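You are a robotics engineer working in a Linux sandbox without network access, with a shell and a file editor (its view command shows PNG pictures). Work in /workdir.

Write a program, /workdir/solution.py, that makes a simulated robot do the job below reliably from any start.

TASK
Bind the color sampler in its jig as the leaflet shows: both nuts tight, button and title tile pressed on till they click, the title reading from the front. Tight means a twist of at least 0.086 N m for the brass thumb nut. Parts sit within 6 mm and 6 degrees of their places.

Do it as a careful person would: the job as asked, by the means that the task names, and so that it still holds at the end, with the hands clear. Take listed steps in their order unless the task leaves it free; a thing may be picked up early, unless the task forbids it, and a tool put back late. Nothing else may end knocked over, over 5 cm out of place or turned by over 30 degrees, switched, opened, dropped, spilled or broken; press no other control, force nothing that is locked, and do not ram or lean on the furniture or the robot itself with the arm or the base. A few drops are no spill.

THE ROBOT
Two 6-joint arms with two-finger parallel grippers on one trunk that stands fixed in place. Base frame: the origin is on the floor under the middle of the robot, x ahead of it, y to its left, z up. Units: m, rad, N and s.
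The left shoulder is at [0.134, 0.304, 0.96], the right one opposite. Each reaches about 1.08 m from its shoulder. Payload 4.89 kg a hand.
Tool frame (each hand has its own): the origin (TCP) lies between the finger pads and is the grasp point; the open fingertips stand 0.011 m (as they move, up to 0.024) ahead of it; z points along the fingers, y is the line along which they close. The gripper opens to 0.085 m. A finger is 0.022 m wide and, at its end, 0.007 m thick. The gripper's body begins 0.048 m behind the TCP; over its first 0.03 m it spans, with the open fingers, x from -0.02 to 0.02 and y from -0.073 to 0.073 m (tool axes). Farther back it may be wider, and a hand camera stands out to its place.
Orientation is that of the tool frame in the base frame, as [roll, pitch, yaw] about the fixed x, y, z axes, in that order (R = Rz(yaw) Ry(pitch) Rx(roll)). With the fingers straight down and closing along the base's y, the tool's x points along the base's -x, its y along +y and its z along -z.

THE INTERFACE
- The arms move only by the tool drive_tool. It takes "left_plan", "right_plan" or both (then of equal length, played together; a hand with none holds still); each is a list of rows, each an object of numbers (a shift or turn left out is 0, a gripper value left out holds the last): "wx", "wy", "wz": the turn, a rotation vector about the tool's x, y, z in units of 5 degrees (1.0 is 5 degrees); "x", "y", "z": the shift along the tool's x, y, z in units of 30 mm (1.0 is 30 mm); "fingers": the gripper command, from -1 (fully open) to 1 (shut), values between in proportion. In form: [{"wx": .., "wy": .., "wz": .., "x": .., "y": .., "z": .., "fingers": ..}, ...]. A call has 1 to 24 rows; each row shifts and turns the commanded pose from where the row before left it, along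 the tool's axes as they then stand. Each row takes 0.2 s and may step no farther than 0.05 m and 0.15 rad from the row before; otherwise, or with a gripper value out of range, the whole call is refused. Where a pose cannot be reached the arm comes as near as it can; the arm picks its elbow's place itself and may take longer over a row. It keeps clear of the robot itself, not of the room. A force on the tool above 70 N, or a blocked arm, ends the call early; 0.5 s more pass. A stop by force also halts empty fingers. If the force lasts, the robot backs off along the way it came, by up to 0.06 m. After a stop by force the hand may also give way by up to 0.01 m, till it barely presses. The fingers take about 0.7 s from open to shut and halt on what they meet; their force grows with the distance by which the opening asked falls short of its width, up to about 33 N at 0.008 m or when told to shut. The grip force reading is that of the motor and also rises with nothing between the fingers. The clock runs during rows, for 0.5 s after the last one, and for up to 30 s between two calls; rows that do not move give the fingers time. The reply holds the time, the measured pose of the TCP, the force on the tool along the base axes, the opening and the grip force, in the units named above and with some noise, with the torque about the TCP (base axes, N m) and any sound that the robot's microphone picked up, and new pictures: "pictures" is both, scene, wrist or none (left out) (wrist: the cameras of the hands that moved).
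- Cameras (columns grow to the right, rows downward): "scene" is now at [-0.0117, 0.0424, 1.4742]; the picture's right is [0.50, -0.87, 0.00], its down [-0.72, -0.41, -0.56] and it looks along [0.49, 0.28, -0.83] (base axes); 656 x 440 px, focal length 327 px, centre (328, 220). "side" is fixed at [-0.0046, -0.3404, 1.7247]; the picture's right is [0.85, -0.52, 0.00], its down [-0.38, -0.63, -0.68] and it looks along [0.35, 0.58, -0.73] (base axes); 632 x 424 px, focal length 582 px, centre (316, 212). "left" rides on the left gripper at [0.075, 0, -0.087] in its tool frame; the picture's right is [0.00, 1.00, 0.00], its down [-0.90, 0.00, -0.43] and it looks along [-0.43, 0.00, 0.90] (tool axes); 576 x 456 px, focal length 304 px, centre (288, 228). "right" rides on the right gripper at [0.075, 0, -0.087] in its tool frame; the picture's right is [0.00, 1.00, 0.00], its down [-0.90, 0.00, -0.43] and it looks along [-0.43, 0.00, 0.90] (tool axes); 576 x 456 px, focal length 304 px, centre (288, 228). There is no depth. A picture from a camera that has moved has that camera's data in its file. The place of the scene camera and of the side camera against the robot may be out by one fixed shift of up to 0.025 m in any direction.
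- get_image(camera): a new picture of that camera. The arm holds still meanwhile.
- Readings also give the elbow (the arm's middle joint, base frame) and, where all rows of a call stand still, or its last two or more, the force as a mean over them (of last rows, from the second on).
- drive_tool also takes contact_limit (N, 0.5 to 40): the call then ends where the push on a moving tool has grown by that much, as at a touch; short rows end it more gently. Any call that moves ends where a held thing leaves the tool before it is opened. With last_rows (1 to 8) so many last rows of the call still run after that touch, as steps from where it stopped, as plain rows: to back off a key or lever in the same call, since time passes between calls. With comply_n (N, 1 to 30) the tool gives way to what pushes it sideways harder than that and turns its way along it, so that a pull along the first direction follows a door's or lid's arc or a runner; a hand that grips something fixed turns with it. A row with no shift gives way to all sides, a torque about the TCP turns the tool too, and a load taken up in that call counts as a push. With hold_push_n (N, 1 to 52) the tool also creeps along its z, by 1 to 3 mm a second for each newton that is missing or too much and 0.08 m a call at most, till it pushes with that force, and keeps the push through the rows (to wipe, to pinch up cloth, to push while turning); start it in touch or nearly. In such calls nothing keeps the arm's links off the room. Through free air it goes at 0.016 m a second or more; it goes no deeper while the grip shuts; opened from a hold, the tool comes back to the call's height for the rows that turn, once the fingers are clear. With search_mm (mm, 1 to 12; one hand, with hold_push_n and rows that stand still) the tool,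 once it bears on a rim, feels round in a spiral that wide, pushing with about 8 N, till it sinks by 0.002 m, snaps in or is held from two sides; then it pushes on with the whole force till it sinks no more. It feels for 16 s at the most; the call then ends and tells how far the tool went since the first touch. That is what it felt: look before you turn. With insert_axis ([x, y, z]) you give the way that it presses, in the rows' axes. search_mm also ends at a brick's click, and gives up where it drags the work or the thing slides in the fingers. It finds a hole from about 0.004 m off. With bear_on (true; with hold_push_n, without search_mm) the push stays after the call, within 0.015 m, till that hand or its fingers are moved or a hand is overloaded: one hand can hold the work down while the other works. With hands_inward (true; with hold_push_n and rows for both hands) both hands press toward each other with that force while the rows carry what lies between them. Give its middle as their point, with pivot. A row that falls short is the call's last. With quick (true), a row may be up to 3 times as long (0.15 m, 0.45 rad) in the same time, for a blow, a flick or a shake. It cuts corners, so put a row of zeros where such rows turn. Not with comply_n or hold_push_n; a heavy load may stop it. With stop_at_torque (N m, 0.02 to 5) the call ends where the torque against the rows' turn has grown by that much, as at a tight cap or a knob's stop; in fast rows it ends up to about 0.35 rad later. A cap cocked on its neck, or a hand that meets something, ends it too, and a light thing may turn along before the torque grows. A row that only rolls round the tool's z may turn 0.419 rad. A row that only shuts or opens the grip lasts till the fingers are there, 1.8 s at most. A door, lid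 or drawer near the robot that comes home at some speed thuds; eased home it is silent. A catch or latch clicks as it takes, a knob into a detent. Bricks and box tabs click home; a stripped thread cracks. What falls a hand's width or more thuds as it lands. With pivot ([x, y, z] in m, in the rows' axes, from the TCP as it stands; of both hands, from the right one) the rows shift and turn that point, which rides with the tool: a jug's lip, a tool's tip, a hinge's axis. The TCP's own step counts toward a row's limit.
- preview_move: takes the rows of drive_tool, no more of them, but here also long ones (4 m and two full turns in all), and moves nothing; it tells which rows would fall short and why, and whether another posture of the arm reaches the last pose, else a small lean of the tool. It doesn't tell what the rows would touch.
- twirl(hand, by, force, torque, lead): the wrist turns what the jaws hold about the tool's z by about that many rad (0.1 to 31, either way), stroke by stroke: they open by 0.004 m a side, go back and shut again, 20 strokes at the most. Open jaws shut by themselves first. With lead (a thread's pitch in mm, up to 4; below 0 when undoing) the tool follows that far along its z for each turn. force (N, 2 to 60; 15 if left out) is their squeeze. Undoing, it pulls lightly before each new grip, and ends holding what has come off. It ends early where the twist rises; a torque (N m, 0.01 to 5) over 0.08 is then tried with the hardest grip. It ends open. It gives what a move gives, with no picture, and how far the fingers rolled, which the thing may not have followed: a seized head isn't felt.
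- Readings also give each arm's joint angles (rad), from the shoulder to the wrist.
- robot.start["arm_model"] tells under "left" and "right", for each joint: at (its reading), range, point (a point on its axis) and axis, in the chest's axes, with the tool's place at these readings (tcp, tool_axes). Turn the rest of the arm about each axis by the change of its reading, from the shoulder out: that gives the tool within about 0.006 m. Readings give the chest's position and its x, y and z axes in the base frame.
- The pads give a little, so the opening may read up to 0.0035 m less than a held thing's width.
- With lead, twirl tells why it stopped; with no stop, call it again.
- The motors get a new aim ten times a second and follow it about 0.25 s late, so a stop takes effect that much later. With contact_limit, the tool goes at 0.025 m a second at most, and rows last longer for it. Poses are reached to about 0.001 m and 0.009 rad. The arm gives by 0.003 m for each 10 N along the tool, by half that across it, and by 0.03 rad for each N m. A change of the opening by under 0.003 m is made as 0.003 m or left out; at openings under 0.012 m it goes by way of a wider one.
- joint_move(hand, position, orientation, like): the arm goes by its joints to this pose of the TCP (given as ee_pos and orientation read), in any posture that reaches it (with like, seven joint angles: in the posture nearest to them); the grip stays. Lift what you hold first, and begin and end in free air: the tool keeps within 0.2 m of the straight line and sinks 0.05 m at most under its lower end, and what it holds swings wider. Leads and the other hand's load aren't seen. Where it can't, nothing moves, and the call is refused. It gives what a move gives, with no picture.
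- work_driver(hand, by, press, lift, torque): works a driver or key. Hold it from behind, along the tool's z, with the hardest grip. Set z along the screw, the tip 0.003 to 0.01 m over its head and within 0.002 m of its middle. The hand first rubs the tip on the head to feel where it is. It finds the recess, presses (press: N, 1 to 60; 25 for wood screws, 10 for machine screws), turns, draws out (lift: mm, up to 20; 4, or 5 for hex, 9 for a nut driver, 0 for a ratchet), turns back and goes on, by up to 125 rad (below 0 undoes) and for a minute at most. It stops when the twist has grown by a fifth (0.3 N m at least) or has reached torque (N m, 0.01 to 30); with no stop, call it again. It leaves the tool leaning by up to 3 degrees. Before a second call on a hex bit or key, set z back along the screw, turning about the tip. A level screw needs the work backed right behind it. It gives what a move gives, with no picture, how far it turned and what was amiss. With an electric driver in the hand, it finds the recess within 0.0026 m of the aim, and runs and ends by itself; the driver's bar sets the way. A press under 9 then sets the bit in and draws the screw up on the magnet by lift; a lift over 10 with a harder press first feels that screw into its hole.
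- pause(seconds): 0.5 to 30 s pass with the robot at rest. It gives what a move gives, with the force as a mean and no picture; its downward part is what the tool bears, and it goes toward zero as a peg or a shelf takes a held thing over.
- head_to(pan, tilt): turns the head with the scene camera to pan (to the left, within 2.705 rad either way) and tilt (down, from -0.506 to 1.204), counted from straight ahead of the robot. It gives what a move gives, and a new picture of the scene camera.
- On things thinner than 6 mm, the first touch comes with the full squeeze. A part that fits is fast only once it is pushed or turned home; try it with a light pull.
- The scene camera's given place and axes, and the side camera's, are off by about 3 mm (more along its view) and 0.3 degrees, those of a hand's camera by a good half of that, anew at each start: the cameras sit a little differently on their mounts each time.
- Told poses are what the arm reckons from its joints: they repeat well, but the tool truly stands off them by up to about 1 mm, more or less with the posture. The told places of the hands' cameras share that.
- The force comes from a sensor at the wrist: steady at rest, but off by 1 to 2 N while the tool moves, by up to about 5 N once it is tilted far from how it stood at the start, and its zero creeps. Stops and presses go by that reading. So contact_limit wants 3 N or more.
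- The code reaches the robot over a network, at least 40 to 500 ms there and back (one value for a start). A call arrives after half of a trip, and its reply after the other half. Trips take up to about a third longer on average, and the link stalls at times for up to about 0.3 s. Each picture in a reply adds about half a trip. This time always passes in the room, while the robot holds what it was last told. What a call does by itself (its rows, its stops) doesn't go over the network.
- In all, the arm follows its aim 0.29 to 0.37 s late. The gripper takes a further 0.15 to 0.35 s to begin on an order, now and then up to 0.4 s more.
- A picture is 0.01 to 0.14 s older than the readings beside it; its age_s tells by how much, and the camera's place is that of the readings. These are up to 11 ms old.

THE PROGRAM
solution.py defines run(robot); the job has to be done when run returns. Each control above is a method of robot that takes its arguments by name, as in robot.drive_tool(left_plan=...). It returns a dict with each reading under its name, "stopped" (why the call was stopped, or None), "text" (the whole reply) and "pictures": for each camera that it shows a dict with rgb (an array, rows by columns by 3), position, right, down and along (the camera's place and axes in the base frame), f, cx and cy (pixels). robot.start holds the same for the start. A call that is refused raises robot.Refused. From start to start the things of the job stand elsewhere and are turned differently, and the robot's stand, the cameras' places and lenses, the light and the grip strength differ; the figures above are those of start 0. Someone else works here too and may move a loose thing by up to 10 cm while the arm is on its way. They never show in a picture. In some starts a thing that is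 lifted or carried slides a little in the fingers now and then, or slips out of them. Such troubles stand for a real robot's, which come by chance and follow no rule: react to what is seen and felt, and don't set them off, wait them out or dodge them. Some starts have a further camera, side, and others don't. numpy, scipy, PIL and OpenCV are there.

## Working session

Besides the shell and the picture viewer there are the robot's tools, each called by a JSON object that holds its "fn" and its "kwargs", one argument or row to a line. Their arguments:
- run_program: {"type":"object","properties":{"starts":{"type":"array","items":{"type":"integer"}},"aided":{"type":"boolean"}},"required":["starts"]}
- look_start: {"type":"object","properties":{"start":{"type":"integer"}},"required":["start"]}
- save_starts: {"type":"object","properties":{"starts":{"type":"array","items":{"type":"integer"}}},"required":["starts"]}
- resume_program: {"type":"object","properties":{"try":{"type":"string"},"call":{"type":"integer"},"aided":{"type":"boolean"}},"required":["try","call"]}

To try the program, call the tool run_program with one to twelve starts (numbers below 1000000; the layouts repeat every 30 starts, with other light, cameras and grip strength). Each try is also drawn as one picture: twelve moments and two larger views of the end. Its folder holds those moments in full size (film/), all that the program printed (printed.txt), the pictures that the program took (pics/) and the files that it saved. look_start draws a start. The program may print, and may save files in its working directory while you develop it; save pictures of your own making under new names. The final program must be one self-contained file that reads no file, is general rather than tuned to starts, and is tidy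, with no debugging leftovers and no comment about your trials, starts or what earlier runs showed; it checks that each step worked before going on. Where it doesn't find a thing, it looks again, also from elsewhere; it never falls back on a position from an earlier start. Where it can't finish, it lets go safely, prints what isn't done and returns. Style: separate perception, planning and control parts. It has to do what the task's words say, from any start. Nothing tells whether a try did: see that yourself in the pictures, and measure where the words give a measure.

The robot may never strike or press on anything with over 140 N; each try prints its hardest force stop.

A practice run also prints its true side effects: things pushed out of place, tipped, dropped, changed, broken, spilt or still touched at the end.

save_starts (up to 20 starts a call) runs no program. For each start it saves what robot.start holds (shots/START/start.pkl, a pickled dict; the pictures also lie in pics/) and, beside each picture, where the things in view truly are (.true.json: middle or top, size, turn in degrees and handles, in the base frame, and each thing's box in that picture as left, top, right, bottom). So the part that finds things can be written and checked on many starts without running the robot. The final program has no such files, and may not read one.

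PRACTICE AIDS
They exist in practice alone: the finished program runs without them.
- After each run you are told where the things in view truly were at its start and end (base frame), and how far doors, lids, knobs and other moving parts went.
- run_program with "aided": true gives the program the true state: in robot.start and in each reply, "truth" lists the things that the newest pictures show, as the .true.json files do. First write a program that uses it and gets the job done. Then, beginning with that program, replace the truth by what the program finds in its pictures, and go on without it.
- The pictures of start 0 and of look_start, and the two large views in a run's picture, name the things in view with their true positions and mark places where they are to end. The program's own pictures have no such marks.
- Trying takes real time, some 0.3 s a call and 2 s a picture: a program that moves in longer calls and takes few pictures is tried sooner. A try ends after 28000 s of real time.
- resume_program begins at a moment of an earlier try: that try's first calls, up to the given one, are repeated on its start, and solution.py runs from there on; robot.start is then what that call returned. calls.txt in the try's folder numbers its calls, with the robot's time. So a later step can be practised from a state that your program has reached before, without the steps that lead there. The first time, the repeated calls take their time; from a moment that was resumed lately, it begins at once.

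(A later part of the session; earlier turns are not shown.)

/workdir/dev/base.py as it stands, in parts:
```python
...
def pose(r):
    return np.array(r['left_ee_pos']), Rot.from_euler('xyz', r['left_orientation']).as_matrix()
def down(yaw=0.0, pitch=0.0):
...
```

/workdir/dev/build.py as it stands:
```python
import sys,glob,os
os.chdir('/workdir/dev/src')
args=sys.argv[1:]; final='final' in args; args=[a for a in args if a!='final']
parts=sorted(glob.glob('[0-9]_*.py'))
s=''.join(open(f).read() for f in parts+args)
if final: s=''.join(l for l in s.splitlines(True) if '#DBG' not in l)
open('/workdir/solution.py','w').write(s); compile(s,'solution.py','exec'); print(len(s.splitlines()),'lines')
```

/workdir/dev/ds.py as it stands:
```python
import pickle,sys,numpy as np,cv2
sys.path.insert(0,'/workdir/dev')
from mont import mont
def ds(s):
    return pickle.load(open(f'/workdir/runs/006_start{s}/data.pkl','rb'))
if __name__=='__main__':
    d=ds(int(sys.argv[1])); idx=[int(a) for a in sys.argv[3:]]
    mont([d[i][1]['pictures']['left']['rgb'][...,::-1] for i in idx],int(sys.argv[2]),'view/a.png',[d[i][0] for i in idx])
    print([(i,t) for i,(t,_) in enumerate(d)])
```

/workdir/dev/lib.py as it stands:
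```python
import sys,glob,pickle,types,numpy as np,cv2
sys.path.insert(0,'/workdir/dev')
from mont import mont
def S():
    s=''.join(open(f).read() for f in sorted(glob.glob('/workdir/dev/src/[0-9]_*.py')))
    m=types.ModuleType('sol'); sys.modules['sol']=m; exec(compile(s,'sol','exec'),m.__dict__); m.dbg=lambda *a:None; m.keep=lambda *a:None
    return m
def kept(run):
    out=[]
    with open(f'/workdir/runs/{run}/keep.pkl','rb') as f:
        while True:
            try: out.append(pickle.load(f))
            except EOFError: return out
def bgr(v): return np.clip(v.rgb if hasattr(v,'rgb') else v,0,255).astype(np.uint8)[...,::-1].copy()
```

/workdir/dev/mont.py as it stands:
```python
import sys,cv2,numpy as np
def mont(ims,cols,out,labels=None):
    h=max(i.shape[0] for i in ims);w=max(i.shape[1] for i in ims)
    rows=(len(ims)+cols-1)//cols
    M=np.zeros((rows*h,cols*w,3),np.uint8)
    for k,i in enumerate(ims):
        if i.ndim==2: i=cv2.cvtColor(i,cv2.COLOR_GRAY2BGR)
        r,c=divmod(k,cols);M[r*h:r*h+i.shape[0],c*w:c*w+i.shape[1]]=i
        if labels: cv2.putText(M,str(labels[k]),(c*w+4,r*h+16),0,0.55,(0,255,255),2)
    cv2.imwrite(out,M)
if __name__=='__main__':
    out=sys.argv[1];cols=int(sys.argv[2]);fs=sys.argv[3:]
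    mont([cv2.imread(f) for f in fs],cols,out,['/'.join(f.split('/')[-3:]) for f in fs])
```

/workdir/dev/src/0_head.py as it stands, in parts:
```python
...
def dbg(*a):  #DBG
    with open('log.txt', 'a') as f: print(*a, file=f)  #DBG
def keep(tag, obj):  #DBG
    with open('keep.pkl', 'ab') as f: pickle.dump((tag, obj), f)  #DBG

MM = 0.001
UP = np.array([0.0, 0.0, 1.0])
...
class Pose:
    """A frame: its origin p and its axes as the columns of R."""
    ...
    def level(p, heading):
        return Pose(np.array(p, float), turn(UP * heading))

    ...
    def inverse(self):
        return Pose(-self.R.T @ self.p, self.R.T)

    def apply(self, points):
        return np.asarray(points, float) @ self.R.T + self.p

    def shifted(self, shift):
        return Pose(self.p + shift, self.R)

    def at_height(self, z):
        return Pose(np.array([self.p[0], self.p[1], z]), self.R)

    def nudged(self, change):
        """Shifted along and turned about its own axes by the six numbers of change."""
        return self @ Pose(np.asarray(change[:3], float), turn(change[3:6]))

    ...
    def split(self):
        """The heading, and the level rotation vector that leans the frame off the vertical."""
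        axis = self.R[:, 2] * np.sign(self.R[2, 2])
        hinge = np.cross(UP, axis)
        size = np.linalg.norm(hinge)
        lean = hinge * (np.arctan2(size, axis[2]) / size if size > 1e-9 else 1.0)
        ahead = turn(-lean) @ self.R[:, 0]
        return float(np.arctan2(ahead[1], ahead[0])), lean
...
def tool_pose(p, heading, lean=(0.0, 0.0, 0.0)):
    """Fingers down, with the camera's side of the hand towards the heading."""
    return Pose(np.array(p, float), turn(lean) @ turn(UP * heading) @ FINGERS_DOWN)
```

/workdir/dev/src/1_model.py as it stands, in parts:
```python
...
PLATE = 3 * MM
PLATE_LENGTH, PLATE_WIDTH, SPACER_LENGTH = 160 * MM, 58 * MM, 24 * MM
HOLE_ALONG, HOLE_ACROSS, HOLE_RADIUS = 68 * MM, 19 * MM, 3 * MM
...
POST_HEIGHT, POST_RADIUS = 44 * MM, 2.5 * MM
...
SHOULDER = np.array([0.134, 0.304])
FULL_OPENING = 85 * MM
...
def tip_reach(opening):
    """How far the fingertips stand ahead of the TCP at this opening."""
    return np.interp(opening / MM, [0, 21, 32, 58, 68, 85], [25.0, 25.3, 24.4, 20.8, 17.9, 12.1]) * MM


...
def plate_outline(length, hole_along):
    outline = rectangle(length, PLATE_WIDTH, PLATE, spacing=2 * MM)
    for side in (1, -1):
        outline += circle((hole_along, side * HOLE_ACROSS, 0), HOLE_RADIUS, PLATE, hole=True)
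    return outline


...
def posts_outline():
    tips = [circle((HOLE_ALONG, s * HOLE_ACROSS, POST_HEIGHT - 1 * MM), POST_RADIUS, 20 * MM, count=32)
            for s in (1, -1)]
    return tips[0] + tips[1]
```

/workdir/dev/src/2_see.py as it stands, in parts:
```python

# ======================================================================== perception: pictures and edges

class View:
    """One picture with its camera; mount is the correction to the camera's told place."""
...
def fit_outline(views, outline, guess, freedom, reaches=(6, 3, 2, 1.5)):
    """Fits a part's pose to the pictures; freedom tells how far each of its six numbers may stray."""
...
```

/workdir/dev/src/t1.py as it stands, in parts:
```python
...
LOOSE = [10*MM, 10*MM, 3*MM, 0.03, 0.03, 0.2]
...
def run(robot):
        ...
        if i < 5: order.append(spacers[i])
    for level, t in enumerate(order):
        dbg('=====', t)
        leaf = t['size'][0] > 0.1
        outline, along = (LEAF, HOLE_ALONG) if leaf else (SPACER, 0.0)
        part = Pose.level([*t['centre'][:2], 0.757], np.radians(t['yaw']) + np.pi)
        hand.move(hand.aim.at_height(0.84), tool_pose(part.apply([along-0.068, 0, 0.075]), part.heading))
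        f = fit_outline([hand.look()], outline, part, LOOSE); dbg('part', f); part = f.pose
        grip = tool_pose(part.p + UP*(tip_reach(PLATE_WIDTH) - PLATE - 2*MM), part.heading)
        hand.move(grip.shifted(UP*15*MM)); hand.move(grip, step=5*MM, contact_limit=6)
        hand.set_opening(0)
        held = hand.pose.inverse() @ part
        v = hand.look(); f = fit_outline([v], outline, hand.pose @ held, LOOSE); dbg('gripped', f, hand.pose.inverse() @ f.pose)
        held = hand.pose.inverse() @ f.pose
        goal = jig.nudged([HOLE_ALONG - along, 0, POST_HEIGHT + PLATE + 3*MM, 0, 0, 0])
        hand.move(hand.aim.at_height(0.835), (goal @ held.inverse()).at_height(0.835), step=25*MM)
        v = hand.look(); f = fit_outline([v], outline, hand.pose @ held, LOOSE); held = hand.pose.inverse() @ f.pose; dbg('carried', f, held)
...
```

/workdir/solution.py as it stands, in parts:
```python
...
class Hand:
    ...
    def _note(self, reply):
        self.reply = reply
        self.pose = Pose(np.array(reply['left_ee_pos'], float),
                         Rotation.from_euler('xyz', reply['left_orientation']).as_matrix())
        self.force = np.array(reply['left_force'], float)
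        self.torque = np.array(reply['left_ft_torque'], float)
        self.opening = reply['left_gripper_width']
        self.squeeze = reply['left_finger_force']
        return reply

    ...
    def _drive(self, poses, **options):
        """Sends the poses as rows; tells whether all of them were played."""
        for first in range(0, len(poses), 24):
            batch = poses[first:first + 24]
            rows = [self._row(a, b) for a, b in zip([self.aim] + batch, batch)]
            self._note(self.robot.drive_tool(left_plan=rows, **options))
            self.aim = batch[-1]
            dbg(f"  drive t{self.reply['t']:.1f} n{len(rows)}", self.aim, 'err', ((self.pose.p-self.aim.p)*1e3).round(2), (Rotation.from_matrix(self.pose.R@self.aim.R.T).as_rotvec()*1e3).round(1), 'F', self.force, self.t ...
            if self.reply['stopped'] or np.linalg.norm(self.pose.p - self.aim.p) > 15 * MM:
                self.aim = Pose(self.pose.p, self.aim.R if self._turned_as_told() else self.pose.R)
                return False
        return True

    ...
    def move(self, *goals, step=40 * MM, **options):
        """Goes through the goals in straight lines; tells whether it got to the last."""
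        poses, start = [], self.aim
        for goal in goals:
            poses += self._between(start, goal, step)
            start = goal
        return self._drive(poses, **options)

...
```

{"fn": "run_program", "kwargs": {
  "starts": [0],
  "aided": true
}}

```text
start 0: the program ran to its end; ended at 320 s after 141 calls; force stops 0; side effects: none; picture: runs/009_start0/film.png
truly, at the start (base frame, m): blue painted leaf middle [0.458, 0.635, 0.757], turned -84.0 degrees; cream spacer strip middle [0.36, 0.475, 0.755], turned -90.0 degrees; green painted leaf middle [0.367, 0.099, 0.757], turned -98.0 degrees; cream spacer strip middle [0.365, 0.428, 0.755], turned -96.0 degrees; yellow painted leaf middle [0.342, 0.669, 0.757], turned -95.0 degrees; cream spacer strip middle [0.359, 0.38, 0.755], turned -101.0 degrees; orange painted leaf middle [0.46, 0.072, 0.757], turned -89.0 degrees; cream spacer strip middle [0.355, 0.328, 0.755], turned -90.0 degrees; red painted leaf middle [0.546, 0.636, 0.757], turned -87.0 degrees; cream spacer strip middle [0.36, 0.244, 0.755], turned -95.0 degrees; black front cover middle [0.545, 0.08, 0.758], turned -90.0 degrees; brass thumb nut middle [0.551, 0.414, 0.745], turned -12.0 degrees; brass thumb nut middle [0.468, 0.484, 0.745], turned -88.0 degrees; title tile middle [0.444, 0.224, 0.744], turned -106.0 degrees; teal button middle [0.563, 0.269, 0.745], turned -103.0 degrees; green sample album middle [0.539, -0.279, 1.122], turned -90.0 degrees
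truly, at the end (base frame, m): blue painted leaf middle [0.458, 0.635, 0.757], turned -84.0 degrees; cream spacer strip middle [0.36, 0.475, 0.755], turned -90.0 degrees; green painted leaf middle [0.367, 0.099, 0.757], turned -98.0 degrees; cream spacer strip middle [0.365, 0.428, 0.755], turned -96.0 degrees; yellow painted leaf middle [0.342, 0.669, 0.757], turned -95.0 degrees; cream spacer strip middle [0.359, 0.38, 0.755], turned -101.0 degrees; orange painted leaf middle [0.46, 0.072, 0.757], turned -89.0 degrees; cream spacer strip middle [0.355, 0.328, 0.755], turned -90.0 degrees; red painted leaf middle [0.546, 0.636, 0.757], turned -87.0 degrees; cream spacer strip middle [0.36, 0.244, 0.755], turned -95.0 degrees; black front cover middle [0.545, 0.08, 0.758], turned -90.0 degrees; brass thumb nut middle [0.551, 0.414, 0.745], turned -12.0 degrees; brass thumb nut middle [0.468, 0.484, 0.745], turned -88.0 degrees; title tile middle [0.444, 0.224, 0.744], turned -106.0 degrees; teal button middle [0.563, 0.269, 0.745], turned -103.0 degrees; black back cover middle [0.49, 0.365, 0.772], turned -90.0 degrees
```

```bash
cd /workdir; cat runs/009_start0/out.txt; tail -5 runs/007_start0/calls.txt | cut -c1-200
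```

```text
diag set mean [-0.4   0.21  0.53] std [0.32 0.15 0.74]
diag 5 mean [-0.5   0.21  0.97] std [0.2  0.14 0.8 ]
diag 17 mean [-0.13  0.28  1.03] std [0.1  0.14 0.71]
diagslow set mean [-0.18  0.33  2.99] std [0.11 0.28 0.67]
diagslow 5 mean [-0.34  0.29  2.91] std [0.29 0.26 0.73]
diagslow 17 mean [-0.24  0.16  3.  ] std [0.28 0.28 0.62]
sp2 set mean [-1.12  0.06  5.01] std [0.39 0.23 0.64]
sp2 5 mean [-1.18  0.09  4.89] std [0.32 0.17 0.69]
sp2 17 mean [-0.88  0.12  5.17] std [0.29 0.21 0.75]
sp3 set mean [-1.65 -0.03  7.11] std [0.31 0.25 0.72]
sp3 5 mean [-1.76 -0.13  7.09] std [0.3  0.22 0.49]
sp3 17 mean [-1.53 -0.08  7.21] std [0.2  0.26 0.66]
245 423.6 s get_image
246 425.8 s drive_tool
247 427.3 s drive_tool
248 428.5 s drive_tool
249 428.9 s get_image
```

```bash
cd /workdir; cat > dev/src/5_hand.py <<'E'

# ======================================================================== control: the arm

def wound(pose):
    """The pose's heading, counted so that no turn between two such headings meets the wrist's stop."""
    dx, dy = pose.p[:2] - SHOULDER
    bearing = np.arctan2(dy, dx)
    return bearing + (pose.heading - bearing) % (2 * np.pi)


class Hand:
    """The left arm, its gripper and its camera. Poses are in the frame of the camera's told places."""

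    def __init__(self, robot):
        self.robot = robot
        self.mount = np.zeros(6)
        self.fingers = -1.0
        self.offset = View(robot.start['pictures']['left']).tool.p - np.array(robot.start['left_ee_pos'])
        self.aim = None
        self._note(robot.start)

    def _note(self, reply):
        """Takes in a reply. The next move starts from the measured place and the commanded attitude."""
        self.reply = reply
        self.pose = Pose(np.array(reply['left_ee_pos']) + self.offset,
                         Rotation.from_euler('xyz', reply['left_orientation']).as_matrix())
        self.force = np.array(reply['left_force'], float)
        self.opening = reply['left_gripper_width']
        self.squeeze = reply['left_finger_force']
        follows = self.aim is not None and Rotation.from_matrix(self.pose.R @ self.aim.R.T).magnitude() < 0.02
        self.aim = Pose(self.pose.p, self.aim.R if follows else self.pose.R)
        dbg(f"    t{reply['t']:.1f}", self.pose, 'F', self.force, reply['left_ft_torque'], 'w', self.opening, self.squeeze, (reply['stopped'] or '')[:200].replace('the force on the tool changed by as much as was asked; the commanded pose now lies on the row\'s line, as far along as the tool got', 'touch'), *[l for l in reply['text'].splitlines() if not l.startswith(('left_','right_','t:','chest','head','truth','left joints','stopped in'))])  #DBG
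        return reply

    def _row(self, start, end):
        step = start.inverse() @ end
        x, y, z = step.p / (30 * MM)
        wx, wy, wz = Rotation.from_matrix(step.R).as_rotvec() / np.radians(5)
        row = dict(x=x, y=y, z=z, wx=wx, wy=wy, wz=wz, fingers=self.fingers)
        return {key: float(value) for key, value in row.items()}

    @staticmethod
    def _between(start, end, step):
        h0, h1, lean0, lean1 = wound(start), wound(end), start.split()[1], end.split()[1]
        swing = abs(h1 - h0) + np.linalg.norm(lean1 - lean0)
        count = max(1, int(np.ceil(max(np.linalg.norm(end.p - start.p) / step, swing / 0.14) - 1e-6)))
        return [tool_pose(start.p + (end.p - start.p) * t, h0 + (h1 - h0) * t, lean0 + (lean1 - lean0) * t)
                for t in np.arange(1, count + 1) / count]

    def _drive(self, poses, **options):
        """Sends the poses as rows; tells whether all of them were played."""
        last = self.aim
        for first in range(0, len(poses), 24):
            batch = poses[first:first + 24]
            rows = [self._row(a, b) for a, b in zip([last] + batch, batch)]
            last = self.aim = batch[-1]
            dbg(f'  drive n{len(rows)}', last, options or '')  #DBG
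            self._note(self.robot.drive_tool(left_plan=rows, **options))
            if self.reply['stopped']:
                return False
            if 'hold_push_n' not in options and np.linalg.norm(self.pose.p - last.p) > 15 * MM:
                return False
        return True

    def move(self, *goals, step=40 * MM, **options):
        """Goes through the goals in straight lines; tells whether it got to the last."""
        poses, start = [], self.aim
        for goal in goals:
            poses += self._between(start, goal, step)
            start = goal
        return self._drive(poses, **options)

    def rest(self, rows=2):
        self._drive([self.aim] * rows)

    def sink(self, depth, limit, step=1 * MM):
        """Goes straight down until a touch of limit newtons; tells whether the way was free."""
        return self.move(self.aim.shifted(-UP * depth), step=step, contact_limit=limit)

    def settle(self, point, target, tolerance=0.25 * MM):
        """Brings a point of the tool's frame over the target, always from one side, as the joints stick."""
        for _ in range(5):
            miss = (target - self.pose.apply(point)) * [1, 1, 0]
            dbg('   miss', miss * 1e3)  #DBG
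            if np.linalg.norm(miss) < tolerance:
                return
            goal = self.aim.shifted(miss)
            self._drive([goal.shifted(np.array([3, 3, 0]) * MM)] * 3 + [goal] * 4)

    def circle(self, radius, push):
        """Circles twice about where it stands while it pushes down lightly."""
        radii = radius * np.minimum(1.0, np.minimum(np.arange(1, 23) / 4, np.arange(21, -1, -1) / 2))
        angles = np.arange(22) * np.pi / 4.5
        shifts = radii[:, None] * np.column_stack([np.cos(angles), np.sin(angles), np.zeros(22)])
        self._drive([self.aim.shifted(shift) for shift in shifts], hold_push_n=push)

    def set_opening(self, opening):
        self.fingers = float(np.clip(1 - 2 * opening / FULL_OPENING, -1, 1))
        self.rest(4)

    def look(self):
        reply = self.robot.get_image(camera='left')
        self.truth = reply.get('truth')  #DBG
        keep('view', (reply['pictures']['left'], self.pose.p, self.pose.R, self.opening, self.mount, self.truth))  #DBG
        self.shots = getattr(self, 'shots', -1) + 1; dbg('  view', self.shots)  #DBG
        return View(reply['pictures']['left'], self.mount, self.opening)

E
python3 - <<'E'
p='/workdir/dev/src/t1.py'; s=open(p).read()
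a=s.index("        grip = tool_pose(part.p"); 
s=s[:a]+'''        grip = tool_pose(part.p + UP*(tip_reach(PLATE_WIDTH) - PLATE - 1.5*MM), part.heading)
        hand.move(grip.shifted(UP*15*MM)); hand.move(grip, step=5*MM, contact_limit=6)
        hand.set_opening(0)
        held = hand.pose.inverse() @ part
        goal = jig.nudged([HOLE_ALONG - along, 0, POST_HEIGHT + PLATE + 3*MM, 0, 0, 0])
        hand.move(hand.aim.at_height(0.835), (goal @ held.inverse()).at_height(0.835), step=25*MM); hand.rest()
        def inhand(tag):
            v = hand.look(); f = fit_outline([v], outline, v.tool @ held, LOOSE); dbg(tag, f, v.tool.inverse() @ f.pose)
            return v.tool.inverse() @ f.pose
        held = inhand('carried')
        hand.move(goal @ held.inverse(), step=4*MM)
        a = level*2.4
        target = posts.pose.apply([HOLE_ALONG, 0, 0]) + 1.0*MM*np.array([np.cos(a), np.sin(a), 0])*(level<9)
        hand.settle(held.apply([along, 0, -PLATE]), target)
        inhand('hover')
        seat = jig.p[2] + level*PLATE
        def gap(): return hand.pose.apply(held.apply([along, 0, -PLATE]))[2] - seat
        for k, radius in enumerate((0.8, 1.2, 1.6, 2.0, 0)):
            hand.sink(gap() - 1*MM, 3, 1.5*MM); dbg('GAP', k, gap()*1e3)
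            if gap() < 2.0*MM or not radius: break
            hand.circle(radius*MM, 3); dbg('GAPc', k, gap()*1e3)
            inhand('circled')
            if gap() < 2.0*MM: break
        z = seat + PLATE + 2.5*MM
        hand.set_opening(70*MM)
        hand.move(hand.aim.at_height(0.83), step=15*MM)
        hand.move(tool_pose(jig.p + UP*0.078, H))
        v = hand.look(); f = fit_outline([v], outline, goal.at_height(z-2.5*MM), LOOSE, (3,2,1.5)); dbg('placed', f)
        dbg('posts', fit_outline([v], posts_outline(), jig, [2*MM, 2*MM, 0.3*MM, 0, 0, 0.002], (3,2,1.5)))
'''
open(p,'w').write(s)
E
python3 dev/build.py t1.py
```

```text
504 lines
```

{"fn": "run_program", "kwargs": {
  "starts": [0],
  "aided": true
}}

```text
start 0: the program ran to its end; ended at 604 s after 293 calls; force stops 0; side effects: none; picture: runs/010_start0/film.png
truly, at the start (base frame, m): blue painted leaf middle [0.458, 0.635, 0.757], turned -84.0 degrees; cream spacer strip middle [0.36, 0.475, 0.755], turned -90.0 degrees; green painted leaf middle [0.367, 0.099, 0.757], turned -98.0 degrees; cream spacer strip middle [0.365, 0.428, 0.755], turned -96.0 degrees; yellow painted leaf middle [0.342, 0.669, 0.757], turned -95.0 degrees; cream spacer strip middle [0.359, 0.38, 0.755], turned -101.0 degrees; orange painted leaf middle [0.46, 0.072, 0.757], turned -89.0 degrees; cream spacer strip middle [0.355, 0.328, 0.755], turned -90.0 degrees; red painted leaf middle [0.546, 0.636, 0.757], turned -87.0 degrees; cream spacer strip middle [0.36, 0.244, 0.755], turned -95.0 degrees; black front cover middle [0.545, 0.08, 0.758], turned -90.0 degrees; brass thumb nut middle [0.551, 0.414, 0.745], turned -12.0 degrees; brass thumb nut middle [0.468, 0.484, 0.745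], turned -88.0 degrees; title tile middle [0.444, 0.224, 0.744], turned -106.0 degrees; teal button middle [0.563, 0.269, 0.745], turned -103.0 degrees; green sample album middle [0.539, -0.279, 1.122], turned -90.0 degrees
truly, at the end (base frame, m): blue painted leaf middle [0.491, 0.366, 0.756], turned -90.0 degrees; cream spacer strip middle [0.49, 0.434, 0.757], turned -90.0 degrees; green painted leaf middle [0.491, 0.366, 0.762], turned -90.0 degrees; cream spacer strip middle [0.491, 0.434, 0.763], turned -90.0 degrees; yellow painted leaf middle [0.49, 0.366, 0.768], turned -90.0 degrees; cream spacer strip middle [0.491, 0.434, 0.769], turned -90.0 degrees; orange painted leaf middle [0.49, 0.366, 0.774], turned -90.0 degrees; cream spacer strip middle [0.491, 0.433, 0.775], turned -90.0 degrees; red painted leaf middle [0.492, 0.365, 0.78], turned -89.0 degrees; cream spacer strip middle [0.49, 0.433, 0.781], turned -89.0 degrees; black front cover middle [0.49, 0.365, 0.787], turned -90.0 degrees; brass thumb nut middle [0.551, 0.414, 0.745], turned -12.0 degrees; brass thumb nut middle [0.468, 0.484, 0.745], turned -88.0 degrees; title tile middle [0.444, 0.224, 0.744], turned -106.0 degrees; teal button middle [0.563, 0.269, 0.745], turned -103.0 degrees; black back cover middle [0.49, 0.365, 0.772], turned -90.0 degrees
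```

```bash
cd /workdir; grep -E "=====|GAP|placed|mount|touch z|hover|circled|carried" runs/010_start0/log.txt | sed -e 's/Fit(pose=//; s/support=\(....\)[0-9]*/\1/; s/.centre.*//; s/\(\.[0-9][0-9]\)[0-9]\+/\1/g'  | cut -c1-170
```

```text
touch z 0.75
mount [-1.36   1.79  -0.90  0.14 -4.70  4.70] <[489.28 365.63 752.  ] h89.84 lean[0. 0.]>, 0.99, count=1098)
===== {'name': 'blue painted leaf', 
carried <[489.01 365.6  818.8 ] h89.76 lean[-0.16  0.36]>, 0.95, count=208) <[-0.12 -0.03 15.98] h0.23 lean[ 0.33 -0.18]>
hover <[490.99 365.83 802.28] h89.72 lean[ 0.16 -0.01]>, 0.99, count=208) <[-0.13 -0.   15.89] h0.26 lean[ 0.39 -0.1 ]>
GAP 0 40.77
GAPc 0 25.23
circled <[490.78 366.44 780.33] h89.78 lean[0.12 0.09]>, 0.94, count=208) <[-0.11  0.02 15.95] h0.27 lean[ 0.48 -0.13]>
GAP 1 24.20
GAPc 1 13.40
circled <[490.2  366.33 768.52] h89.82 lean[ 0.13 -0.36]>, 0.94, count=208) <[-0.1  -0.04 15.97] h0.25 lean[ 0.   -0.11]>
GAP 2 1.50
placed <[490.13 366.2  756.25] h90.33 lean[ 0.91 -0.14]>, 0.86, count=248)
===== {'name': 'cream spacer strip', 
carried <[489.6  431.8  817.39] h87.97 lean[ 0.08 -0.23]>, 0.95, count=49) <[-1.   -0.05 17.53] h1.52 lean[0.35 0.24]>
hover <[489.03 434.26 802.1 ] h89.87 lean[ 0.04 -0.2 ]>, 0.96, count=50) <[-1.08 -0.03 17.61] h1.33 lean[0.28 0.2 ]>
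GAP 0 37.53
GAPc 0 29.73
circled <[489.42 434.28 787.97] h89.76 lean[-0.51 -0.16]>, 0.92, count=50) <[-0.76  0.03 17.32] h1.38 lean[ 0.32 -0.3 ]>
GAP 1 25.93
GAPc 1 25.83
circled <[488.94 434.81 784.86] h89.46 lean[-0.13 -0.2 ]>, 0.97, count=49) <[-0.28 -0.1  16.64] h1.61 lean[0.43 0.17]>
GAP 2 25.93
GAPc 2 25.83
circled <[489.18 434.59 784.82] h89.61 lean[-0.06 -0.24]>, 0.95, count=49) <[-0.33 -0.16 16.69] h1.53 lean[0.34 0.17]>
GAP 3 25.93
GAPc 3 20.13
circled <[489.46 433.73 778.5 ] h89.56 lean[-0.59 -0.25]>, 0.88, count=50) <[-0.79  0.09 17.4 ] h1.58 lean[ 0.23 -0.37]>
GAP 4 17.53
placed <[489.15 434.16 758.32] h90.97 lean[-0.04 -0.01]>, 0.95, count=113)
===== {'name': 'green painted leaf', 
carried <[490.76 365.64 818.46] h89.38 lean[ 0.01 -0.21]>, 0.96, count=208) <[-0.22 -0.02 16.2 ] h0.19 lean[-0.02 -0.02]>
hover <[489.35 364.24 802.27] h89.84 lean[ 0.07 -0.19]>, 0.97, count=208) <[-0.25  0.01 16.16] h0.23 lean[-0.    0.02]>
GAP 0 35.96
GAPc 0 25.23
circled <[489.6  364.31 786.26] h89.84 lean[ 0.18 -0.39]>, 0.94, count=207) <[-0.25 -0.03 16.28] h0.21 lean[-0.19 -0.03]>
GAP 1 23.96
GAPc 1 13.43
circled <[489.43 364.74 774.29] h89.85 lean[ 0.13 -0.25]>, 0.87, count=207) <[-0.21  0.03 16.43] h0.23 lean[-0.08 -0.01]>
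GAP 2 0.46
placed <[489.1  364.99 761.22] h89.89 lean[-0.42 -0.02]>, 0.88, count=249)
===== {'name': 'cream spacer strip', 
carried <[489.19 432.28 817.43] h89.30 lean[0.36 0.13]>, 1.0, count=51) <[-1.23 -0.12 16.84] h0.44 lean[0.1  0.18]>
hover <[490.23 434.53 802.38] h89.64 lean[-0.07  0.17]>, 1.0, count=49) <[-1.04 -0.15 16.61] h0.59 lean[0.32 0.22]>
GAP 0 32.82
GAPc 0 32.62
circled <[490.1  434.78 797.23] h89.79 lean[0.19 0.07]>, 1.0, count=51) <[-1.08 -0.12 16.57] h0.44 lean[0.14 0.49]>
GAP 1 32.72
GAPc 1 24.22
circled <[490.57 434.73 788.19] h89.84 lean[-0.64 -0.24]>, 0.94, count=51) <[-1.26  0.2  16.95] h0.32 lean[ 0.02 -0.24]>
GAP 2 20.82
GAPc 2 15.52
circled <[490.67 434.39 779.77] h89.79 lean[-0.49 -0.17]>, 0.92, count=51) <[-1.12  0.11 16.75] h0.37 lean[ 0.03 -0.1 ]>
GAP 3 13.32
GAPc 3 5.02
circled <[490.43 434.17 769.51] h89.72 lean[-0.45  0.03]>, 0.92, count=51) <[-1.1  -0.   16.71] h0.43 lean[0.1  0.01]>
GAP 4 2.22
placed <[490.09 434.63 764.39] h89.99 lean[-0.16 -0.22]>, 0.93, count=111)
===== {'name': 'yellow painted leaf', 
carried <[488.41 365.08 819.37] h89.57 lean[ 1.57 -0.62]>, 0.77, count=206) <[-0.01 -0.55 14.7 ] h-0.06 lean[-0.78  1.48]>
hover <[488.87 365.58 800.02] h89.47 lean[-1.57  0.24]>, 0.93, count=208) <[ 0.21 -0.07 16.74] h0.09 lean[-0.7  -0.04]>
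GAP 0 3.86
GAPc 0 3.53
circled <[488.78 365.49 767.96] h89.41 lean[-0.95  0.24]>, 0.85, count=208) <[ 0.39 -0.08 16.67] h0.16 lean[-0.52  0.12]>
GAP 1 2.53
GAPc 1 1.96
circled <[488.63 365.9  767.  ] h89.65 lean[-0.39  0.12]>, 0.81, count=207) <[ 0.36 -0.09 16.49] h0.20 lean[-0.65  0.88]>
placed <[488.25 365.56 767.14] h89.64 lean[-0.05 -0.06]>, 0.91, count=247)
===== {'name': 'cream spacer strip', 
carried <[489.4  432.98 816.89] h89.97 lean[-0.14  0.09]>, 0.92, count=51) <[-0.73 -0.15 17.6 ] h-0.17 lean[-0.57  0.07]>
hover <[491.18 432.96 802.47] h89.95 lean[-0.23  0.1 ]>, 0.98, count=51) <[-0.63 -0.17 17.45] h-0.17 lean[-0.55  0.  ]>
GAP 0 26.76
GAPc 0 26.66
circled <[491.64 433.13 796.83] h89.90 lean[-0.31  0.06]>, 0.96, count=51) <[-0.77 -0.08 17.65] h-0.14 lean[-0.48 -0.03]>
GAP 1 26.76
GAPc 1 15.26
circled <[490.96 434.53 786.52] h89.97 lean[0.05 0.2 ]>, 0.88, count=51) <[-0.   -0.05 16.66] h-0.18 lean[-0.54  0.25]>
GAP 2 14.86
GAPc 2 11.66
circled <[490.64 434.02 782.21] h90.02 lean[-0.2   0.07]>, 0.90, count=51) <[-0.36 -0.07 17.11] h-0.22 lean[-0.66  0.03]>
GAP 3 9.06
GAPc 3 -0.93
circled <[490.5  433.74 769.57] h90.04 lean[-0.15 -0.22]>, 0.90, count=51) <[-0.38 -0.05 17.17] h-0.30 lean[-0.67 -0.05]>
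placed <[490.32 433.81 769.99] h89.64 lean[ 0.03 -0.27]>, 0.94, count=111)
===== {'name': 'orange painted leaf', 
carried <[490.96 365.68 817.72] h89.71 lean[-0.32 -0.12]>, 0.98, count=207) <[ 0.26 -0.04 16.92] h0.08 lean[ 0.03 -0.05]>
hover <[489.63 366.45 801.87] h89.78 lean[0.1  0.29]>, 0.94, count=207) <[ 0.26 -0.02 16.89] h0.06 lean[ 0.16 -0.01]>
GAP 0 23.40
GAPc 0 12.01
circled <[490.07 366.87 784.77] h89.61 lean[0.27 0.13]>, 0.88, count=207) <[ 0.27 -0.05 16.87] h0.09 lean[ 0.14 -0.01]>
GAP 1 11.24
GAPc 1 2.84
circled <[489.96 366.6  776.03] h89.72 lean[ 1.59 -0.11]>, 0.91, count=208) <[ 0.25 -0.09 16.62] h0.11 lean[0.11 1.4 ]>
GAP 2 1.54
placed <[489.01 366.16 773.23] h89.80 lean[-0.05  0.32]>, 0.89, count=246)
===== {'name': 'cream spacer strip', 
carried <[489.7  432.45 818.08] h89.12 lean[-0.19 -0.02]>, 0.98, count=51) <[-1.42 -0.19 16.54] h0.68 lean[ 0.01 -0.17]>
hover <[489.11 432.45 802.98] h89.72 lean[0.01 0.08]>, 1.0, count=51) <[-1.18 -0.2  16.17] h0.57 lean[0.04 0.05]>
GAP 0 20.21
GAPc 0 4.01
circled <[489.13 432.63 780.72] h89.51 lean[-0.5   0.28]>, 0.94, count=51) <[-1.2  -0.18 16.33] h0.80 lean[ 0.23 -0.46]>
GAP 1 1.21
placed <[489.72 433.24 776.32] h90.01 lean[-0.22  0.23]>, 0.91, count=110)
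===== {'name': 'red painted leaf', 
carried <[488.31 365.59 820.  ] h89.25 lean[ 1.58 -0.16]>, 0.80, count=207) <[-0.31 -0.7  14.73] h0.13 lean[-0.07  1.76]>
hover <[490.86 365.8  799.87] h89.32 lean[-1.46  0.05]>, 0.95, count=207) <[ 0.02 -0.02 16.84] h0.59 lean[0.26 0.12]>
GAP 0 22.15
GAPc 0 21.89
circled <[490.7  366.43 798.46] h89.39 lean[-1.11  0.17]>, 0.97, count=207) <[ 0.02 -0.02 16.87] h0.57 lean[0.32 0.34]>
GAP 1 16.19
GAPc 1 6.62
circled <[490.43 366.22 786.25] h89.75 lean[1.87 0.63]>, 0.55, count=206) <[-0.16  0.25 14.14] h0.24 lean[0.67 3.73]>
GAP 2 5.98
GAPc 2 5.28
circled <[490.04 365.88 784.17] h89.26 lean[2.39 1.31]>, 0.67, count=204) <[-0.13 -0.26 15.15] h0.75 lean[1.4  4.27]>
GAP 3 5.32
GAPc 3 4.65
circled <[490.21 366.67 782.73] h89.51 lean[2.92 0.64]>, 0.85, count=207) <[ 0.    0.01 16.27] h0.40 lean[0.54 4.86]>
GAP 4 4.55
placed <[489.76 366.56 780.33] h89.88 lean[1.03 0.03]>, 0.75, count=244)
===== {'name': 'cream spacer strip', 
carried <[491.03 431.77 819.85] h88.14 lean[0.02 0.03]>, 1.0, count=50) <[-0.5  -0.09 15.33] h1.04 lean[-0.71  0.23]>
hover <[489.96 433.65 801.94] h89.63 lean[-0.07  0.01]>, 1.0, count=50) <[-0.53 -0.1  15.37] h0.93 lean[-0.78  0.17]>
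GAP 0 7.62
GAPc 0 5.52
circled <[488.96 434.27 788.22] h89.82 lean[ 0.15 -0.16]>, 0.98, count=50) <[-0.   -0.19 14.7 ] h0.75 lean[-0.96  0.38]>
GAP 1 1.32
placed <[489.55 433.86 781.76] h91.06 lean[-0.03 -0.28]>, 0.91, count=108)
===== {'name': 'black front cover', 
carried <[490.6  365.6  818.97] h89.40 lean[ 0.27 -0.13]>, 0.97, count=208) <[-0.11 -0.04 16.24] h0.07 lean[ 0.01 -0.18]>
hover <[489.73 365.34 802.52] h89.86 lean[ 0.29 -0.03]>, 0.93, count=208) <[-0.14 -0.03 16.22] h0.11 lean[ 0.02 -0.15]>
GAP 0 0.77
placed <[489.8  365.29 785.39] h89.94 lean[-0.2 -0.1]>, 0.84, count=244)
```

```bash
cd /workdir; python3 - <<'E'
import sys; sys.path.insert(0,'dev')
from lib import *
m=S(); K=kept('010_start0')
ims=[]
for i in (13,15,-1):
    pic,p,R,w,mount,tr=K[i][1]; im=bgr(pic['rgb']*1.7)
    ims.append(cv2.resize(im[230:330,200:390] if i>0 else im[55:155,200:390],None,fx=4,fy=4,interpolation=cv2.INTER_CUBIC))
from ds import ds
d=ds(40); im=bgr(d[12][1]['pictures']['left']['rgb']*1.3); ims.append(cv2.resize(im[270:370,400:576],None,fx=4,fy=4,interpolation=cv2.INTER_CUBIC))
mont(ims,2,'view/a.png')
E
cat > dev/src/shim.py <<'E'
class Shim:  #DBG
    def __init__(s, robot):  #DBG
        s.r = robot; s.start = robot.drive_tool(left_plan=[dict(x=0.0)]*3, pictures='wrist')  #DBG
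    def __getattr__(s, k): return getattr(s.r, k)  #DBG
E
cat > dev/src/t3.py <<'E'
LEAF = plate_outline(PLATE_LENGTH, HOLE_ALONG)
NUT = circle((0,0,0), 7*MM, 11*MM, count=40) + circle((0,0,0), 2.5*MM, 11*MM, hole=True)
def run(robot):
    robot = Shim(robot); hand = Hand(robot); H=np.pi/2
    hand.mount = np.array([-1.8066,1.625,-0.9526,-0.7393,-1.6211,-0.3057])*1e-3
    jig = Pose.level([0.4893,0.3656,0.752], H)
    hand.move(tool_pose(jig.p+UP*0.085,H)); hand.rest()
    v = hand.look()
    posts = fit_outline([v], posts_outline(), jig, [2*MM, 2*MM, 0.3*MM, 0, 0, 0.01], (3,2,1.5)); dbg('posts', posts)
    for side, xy, h in ((1,(0.468,0.484),H),):
        nut = Pose.level([*xy, 0.751], h)
        hand.set_opening(28*MM)
        hand.move(hand.aim.at_height(0.84), tool_pose(nut.apply([-0.075,0,0.075]),h)); hand.rest()
        f = fit_outline([hand.look()], NUT, nut, [5*MM,5*MM,0.5*MM,0,0,0]); dbg('nut', f); nut = f.pose
        grip = tool_pose(nut.p + UP*(tip_reach(14*MM) - 7.5*MM), h)
        hand.move(grip.at_height(0.83), grip.shifted(UP*12*MM)); hand.settle(np.zeros(3), grip.p); hand.sink(hand.pose.p[2]-grip.p[2], 5, 3*MM)
        hand.set_opening(0); v = hand.look(); held = v.tool.inverse() @ nut; dbg('held', held)
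        target = posts.pose.apply([HOLE_ALONG, side*HOLE_ACROSS, POST_HEIGHT])
        goal = tool_pose(target + UP*(held.p[2] + 11*MM + 3*MM), H)
        hand.move(hand.aim.at_height(0.845), goal.at_height(0.845), goal, step=25*MM); hand.rest()
        v = hand.look(); v.clear[:]=1
        f = fit_outline([v], NUT, v.tool @ held, [2*MM,2*MM,0.3*MM,0,0,0], (4,3,2,1.5)); dbg('inhand', f, v.tool.inverse() @ f.pose)
        hand.settle(held.p, target)
        hand.sink(14*MM, 3); dbg('nut bottom', hand.pose.p[2]-held.p[2]-11*MM)
        hand.look()
        for k in range(3):
            dbg('twirl'); r = hand._note(robot.twirl(hand='left', by=6.28, lead=0.8, torque=0.12)); dbg(r.keys())
            hand.look(); dbg([t for t in hand.truth if 'nut' in t['name']])
E
python3 dev/build.py shim.py t3.py
```

```text
461 lines
```

View /workdir/view/a.png

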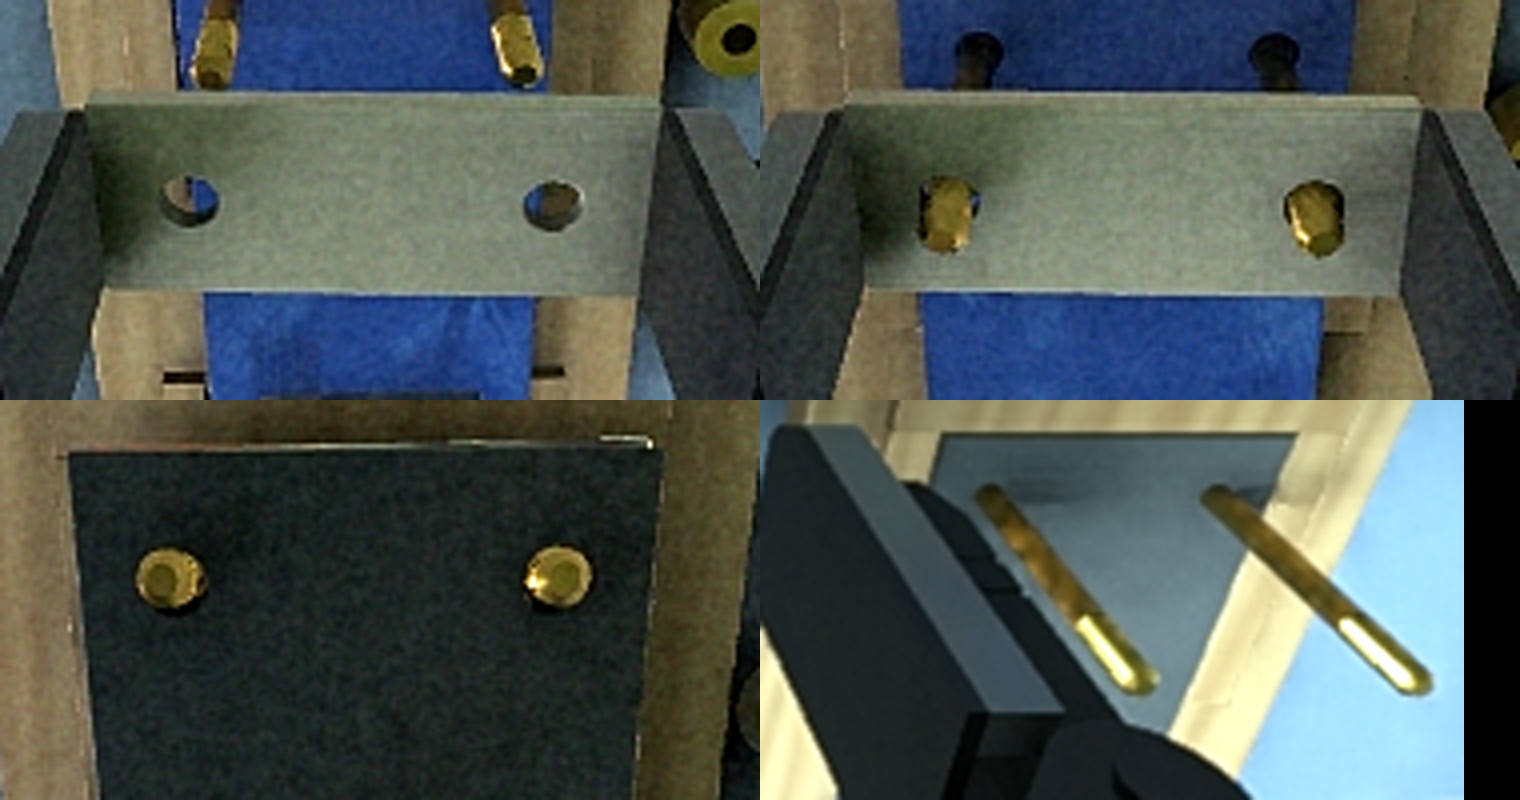

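{"fn": "resume_program", "kwargs": {
  "try": "010_start0",
  "call": 292,
  "aided": true
}}

```text
start 0: the program ran to its end; ended at 663 s after 33 calls; force stops 0; side effects: sb back is still touched; picture: runs/011_start0/film.png
truly, at the start (base frame, m): blue painted leaf middle [0.458, 0.635, 0.757], turned -84.0 degrees; cream spacer strip middle [0.36, 0.475, 0.755], turned -90.0 degrees; green painted leaf middle [0.367, 0.099, 0.757], turned -98.0 degrees; cream spacer strip middle [0.365, 0.428, 0.755], turned -96.0 degrees; yellow painted leaf middle [0.342, 0.669, 0.757], turned -95.0 degrees; cream spacer strip middle [0.359, 0.38, 0.755], turned -101.0 degrees; orange painted leaf middle [0.46, 0.072, 0.757], turned -89.0 degrees; cream spacer strip middle [0.355, 0.328, 0.755], turned -90.0 degrees; red painted leaf middle [0.546, 0.636, 0.757], turned -87.0 degrees; cream spacer strip middle [0.36, 0.244, 0.755], turned -95.0 degrees; black front cover middle [0.545, 0.08, 0.758], turned -90.0 degrees; brass thumb nut middle [0.551, 0.414, 0.745], turned -12.0 degrees; brass thumb nut middle [0.468, 0.484, 0.745], turned -88.0 degrees; title tile middle [0.444, 0.224, 0.744], turned -106.0 degrees; teal button middle [0.563, 0.269, 0.745], turned -103.0 degrees; green sample album middle [0.539, -0.279, 1.122], turned -90.0 degrees
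truly, at the end (base frame, m): blue painted leaf middle [0.491, 0.366, 0.756], turned -90.0 degrees; cream spacer strip middle [0.49, 0.434, 0.757], turned -90.0 degrees; green painted leaf middle [0.491, 0.366, 0.762], turned -90.0 degrees; cream spacer strip middle [0.491, 0.434, 0.763], turned -90.0 degrees; yellow painted leaf middle [0.49, 0.366, 0.768], turned -90.0 degrees; cream spacer strip middle [0.491, 0.434, 0.769], turned -90.0 degrees; orange painted leaf middle [0.49, 0.366, 0.774], turned -90.0 degrees; cream spacer strip middle [0.491, 0.433, 0.775], turned -90.0 degrees; red painted leaf middle [0.492, 0.365, 0.78], turned -89.0 degrees; cream spacer strip middle [0.49, 0.433, 0.781], turned -89.0 degrees; black front cover middle [0.49, 0.365, 0.787], turned -90.0 degrees; brass thumb nut middle [0.551, 0.414, 0.745], turned -12.0 degrees; brass thumb nut middle [0.469, 0.484, 0.745], turned -87.0 degrees; title tile middle [0.444, 0.224, 0.744], turned -106.0 degrees; teal button middle [0.563, 0.269, 0.745], turned -103.0 degrees; black back cover middle [0.49, 0.365, 0.772], turned -90.0 degrees
```

```bash
cd /workdir; cat runs/011_start0/log.txt | cut -c1-520 | tail -42
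```

```text
  view 2
held <[ 0.4  -1.02 23.74] h-0.03 lean[-0.07  0.39]>
  drive n7 <[470.34 433.81 833.6 ] h90.00 lean[ 0. -0.]> 
    t636.3 <[466.76 484.72 820.15] h89.90 lean[-0.4   0.02]> F [ 0.8  0.  -0.9] [0.0, 0.13, 0.0] w 0.0 25.3 stopped in row 3 (left hand): the held thing left the tool; the commanded pose is now the measured one
  drive n2 <[466.76 484.72 820.15] h90.00 lean[ 0. -0.]> 
    t637.8 <[466.76 484.82 820.15] h89.90 lean[-0.4   0.09]> F [ 0.  -0.3  0. ] [0.05, 0.02, 0.0] w 0.0 24.6 
  view 3
inhand Fit(pose=<[467.12 484.31 796.46] h89.99 lean[-0.05 -0.01]>, support=0.4375, count=32) <[-0.54  0.19 23.73] h-0.03 lean[-0.07  0.39]>
   miss [  4.6317 -51.2465  -0.    ]
  drive n7 <[471.39 433.58 820.15] h90.00 lean[ 0. -0.]> 
    t640.9 <[470.76 433.02 820.75] h89.90 lean[-0.4   0.09]> F [ 0.1 -0.1  0.5] [-0.01, 0.05, 0.01] w 0.0 25.3 
   miss [ 0.6317  0.5535 -0.    ]
  drive n7 <[471.39 433.58 820.75] h90.00 lean[ 0. -0.]> 
    t643.3 <[472.06 433.82 820.95] h89.90 lean[-0.4   0.09]> F [ 0.  -0.2  0. ] [0.01, 0.0, -0.01] w 0.0 25.1 
   miss [-0.6683 -0.2465 -0.    ]
  drive n7 <[471.39 433.58 820.95] h90.00 lean[ 0. -0.]> 
    t645.8 <[471.06 433.22 820.95] h89.90 lean[-0.4   0.09]> F [-0.1 -0.5 -0.5] [0.06, 0.02, -0.01] w 0.0 25.2 
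   miss [ 0.3317  0.3535 -0.    ]
  drive n7 <[471.39 433.58 820.95] h90.00 lean[ 0. -0.]> 
    t648.2 <[471.16 433.42 820.85] h89.90 lean[-0.4   0.09]> F [ 0.  -0.1  0. ] [0.02, -0.01, 0.0] w 0.0 24.6 
   miss [ 0.2317  0.1535 -0.    ]
  drive n7 <[471.39 433.58 820.85] h90.00 lean[ 0. -0.]> 
    t650.6 <[471.86 434.52 820.85] h89.90 lean[-0.4   0.09]> F [-0.2 -0.1  0. ] [0.01, -0.01, 0.01] w 0.0 25.2 
  drive n14 <[471.86 434.52 806.85] h90.00 lean[ 0. -0.]> {'contact_limit': 3}
    t652.3 <[471.46 434.02 819.05] h89.90 lean[-0.4   0.09]> F [-0.3 -0.8  0.3] [0.12, -0.06, 0.01] w 0.0 24.8 stopped in row 4 (left hand): touch
nut bottom 0.7843105050453029
  view 4
twirl
    t655.5 <[471.46 434.02 819.05] h89.90 lean[-0.4   0.09]> F [-0.6 -0.3  0.4] [0.04, -0.09, 0.02] w 0.0 25.2 the jaws are shut, and hold nothing fingers rolled: 0.0 strokes: 0 stopped: the jaws are shut, and hold nothing
dict_keys(['stopped', 'text', 't', 'left_ee_pos', 'left_orientation', 'left_force', 'left_mean force', 'left_ft_torque', 'left_gripper_width', 'left_finger_force', 'left_joint angles', 'left_elbow', 'right_ee_pos', 'right_orientation', 'right_force', 'right_mean force', 'right_ft_torque', 'right_gripper_width', 'right_finger_force', 'right_joint angles', 'right_elbow', 'chest position', 'chest axes', 'head pan, tilt', 'fingers rolled', 'strokes', 'truth', 'pictures'])
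  view 5
[{'name': 'brass thumb nut', 'centre': [0.551, 0.414, 0.745], 'size': [0.014, 0.014, 0.011], 'yaw': -12.0, 'tilt': 0, 'foot_top_z': [0.74, 0.751]}, {'name': 'brass thumb nut', 'centre': [0.469, 0.484, 0.745], 'size': [0.014, 0.014, 0.011], 'yaw': -87.0, 'tilt': 0, 'foot_top_z': [0.74, 0.751]}]
twirl
    t658.6 <[471.46 434.02 819.05] h89.90 lean[-0.4   0.09]> F [-0.5 -0.3  0.6] [0.05, -0.07, 0.02] w 0.0 24.7 the jaws are shut, and hold nothing fingers rolled: 0.0 strokes: 0 stopped: the jaws are shut, and hold nothing
dict_keys(['stopped', 'text', 't', 'left_ee_pos', 'left_orientation', 'left_force', 'left_mean force', 'left_ft_torque', 'left_gripper_width', 'left_finger_force', 'left_joint angles', 'left_elbow', 'right_ee_pos', 'right_orientation', 'right_force', 'right_mean force', 'right_ft_torque', 'right_gripper_width', 'right_finger_force', 'right_joint angles', 'right_elbow', 'chest position', 'chest axes', 'head pan, tilt', 'fingers rolled', 'strokes', 'truth', 'pictures'])
  view 6
[{'name': 'brass thumb nut', 'centre': [0.551, 0.414, 0.745], 'size': [0.014, 0.014, 0.011], 'yaw': -12.0, 'tilt': 0, 'foot_top_z': [0.74, 0.751]}, {'name': 'brass thumb nut', 'centre': [0.469, 0.484, 0.745], 'size': [0.014, 0.014, 0.011], 'yaw': -87.0, 'tilt': 0, 'foot_top_z': [0.74, 0.751]}]
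twirl
    t661.8 <[471.46 434.02 819.05] h89.90 lean[-0.4   0.09]> F [-0.4 -0.3  0.4] [0.05, -0.06, 0.02] w 0.0 24.9 the jaws are shut, and hold nothing fingers rolled: 0.0 strokes: 0 stopped: the jaws are shut, and hold nothing
dict_keys(['stopped', 'text', 't', 'left_ee_pos', 'left_orientation', 'left_force', 'left_mean force', 'left_ft_torque', 'left_gripper_width', 'left_finger_force', 'left_joint angles', 'left_elbow', 'right_ee_pos', 'right_orientation', 'right_force', 'right_mean force', 'right_ft_torque', 'right_gripper_width', 'right_finger_force', 'right_joint angles', 'right_elbow', 'chest position', 'chest axes', 'head pan, tilt', 'fingers rolled', 'strokes', 'truth', 'pictures'])
  view 7
[{'name': 'brass thumb nut', 'centre': [0.551, 0.414, 0.745], 'size': [0.014, 0.014, 0.011], 'yaw': -12.0, 'tilt': 0, 'foot_top_z': [0.74, 0.751]}, {'name': 'brass thumb nut', 'centre': [0.469, 0.484, 0.745], 'size': [0.014, 0.014, 0.011], 'yaw': -87.0, 'tilt': 0, 'foot_top_z': [0.74, 0.751]}]
```

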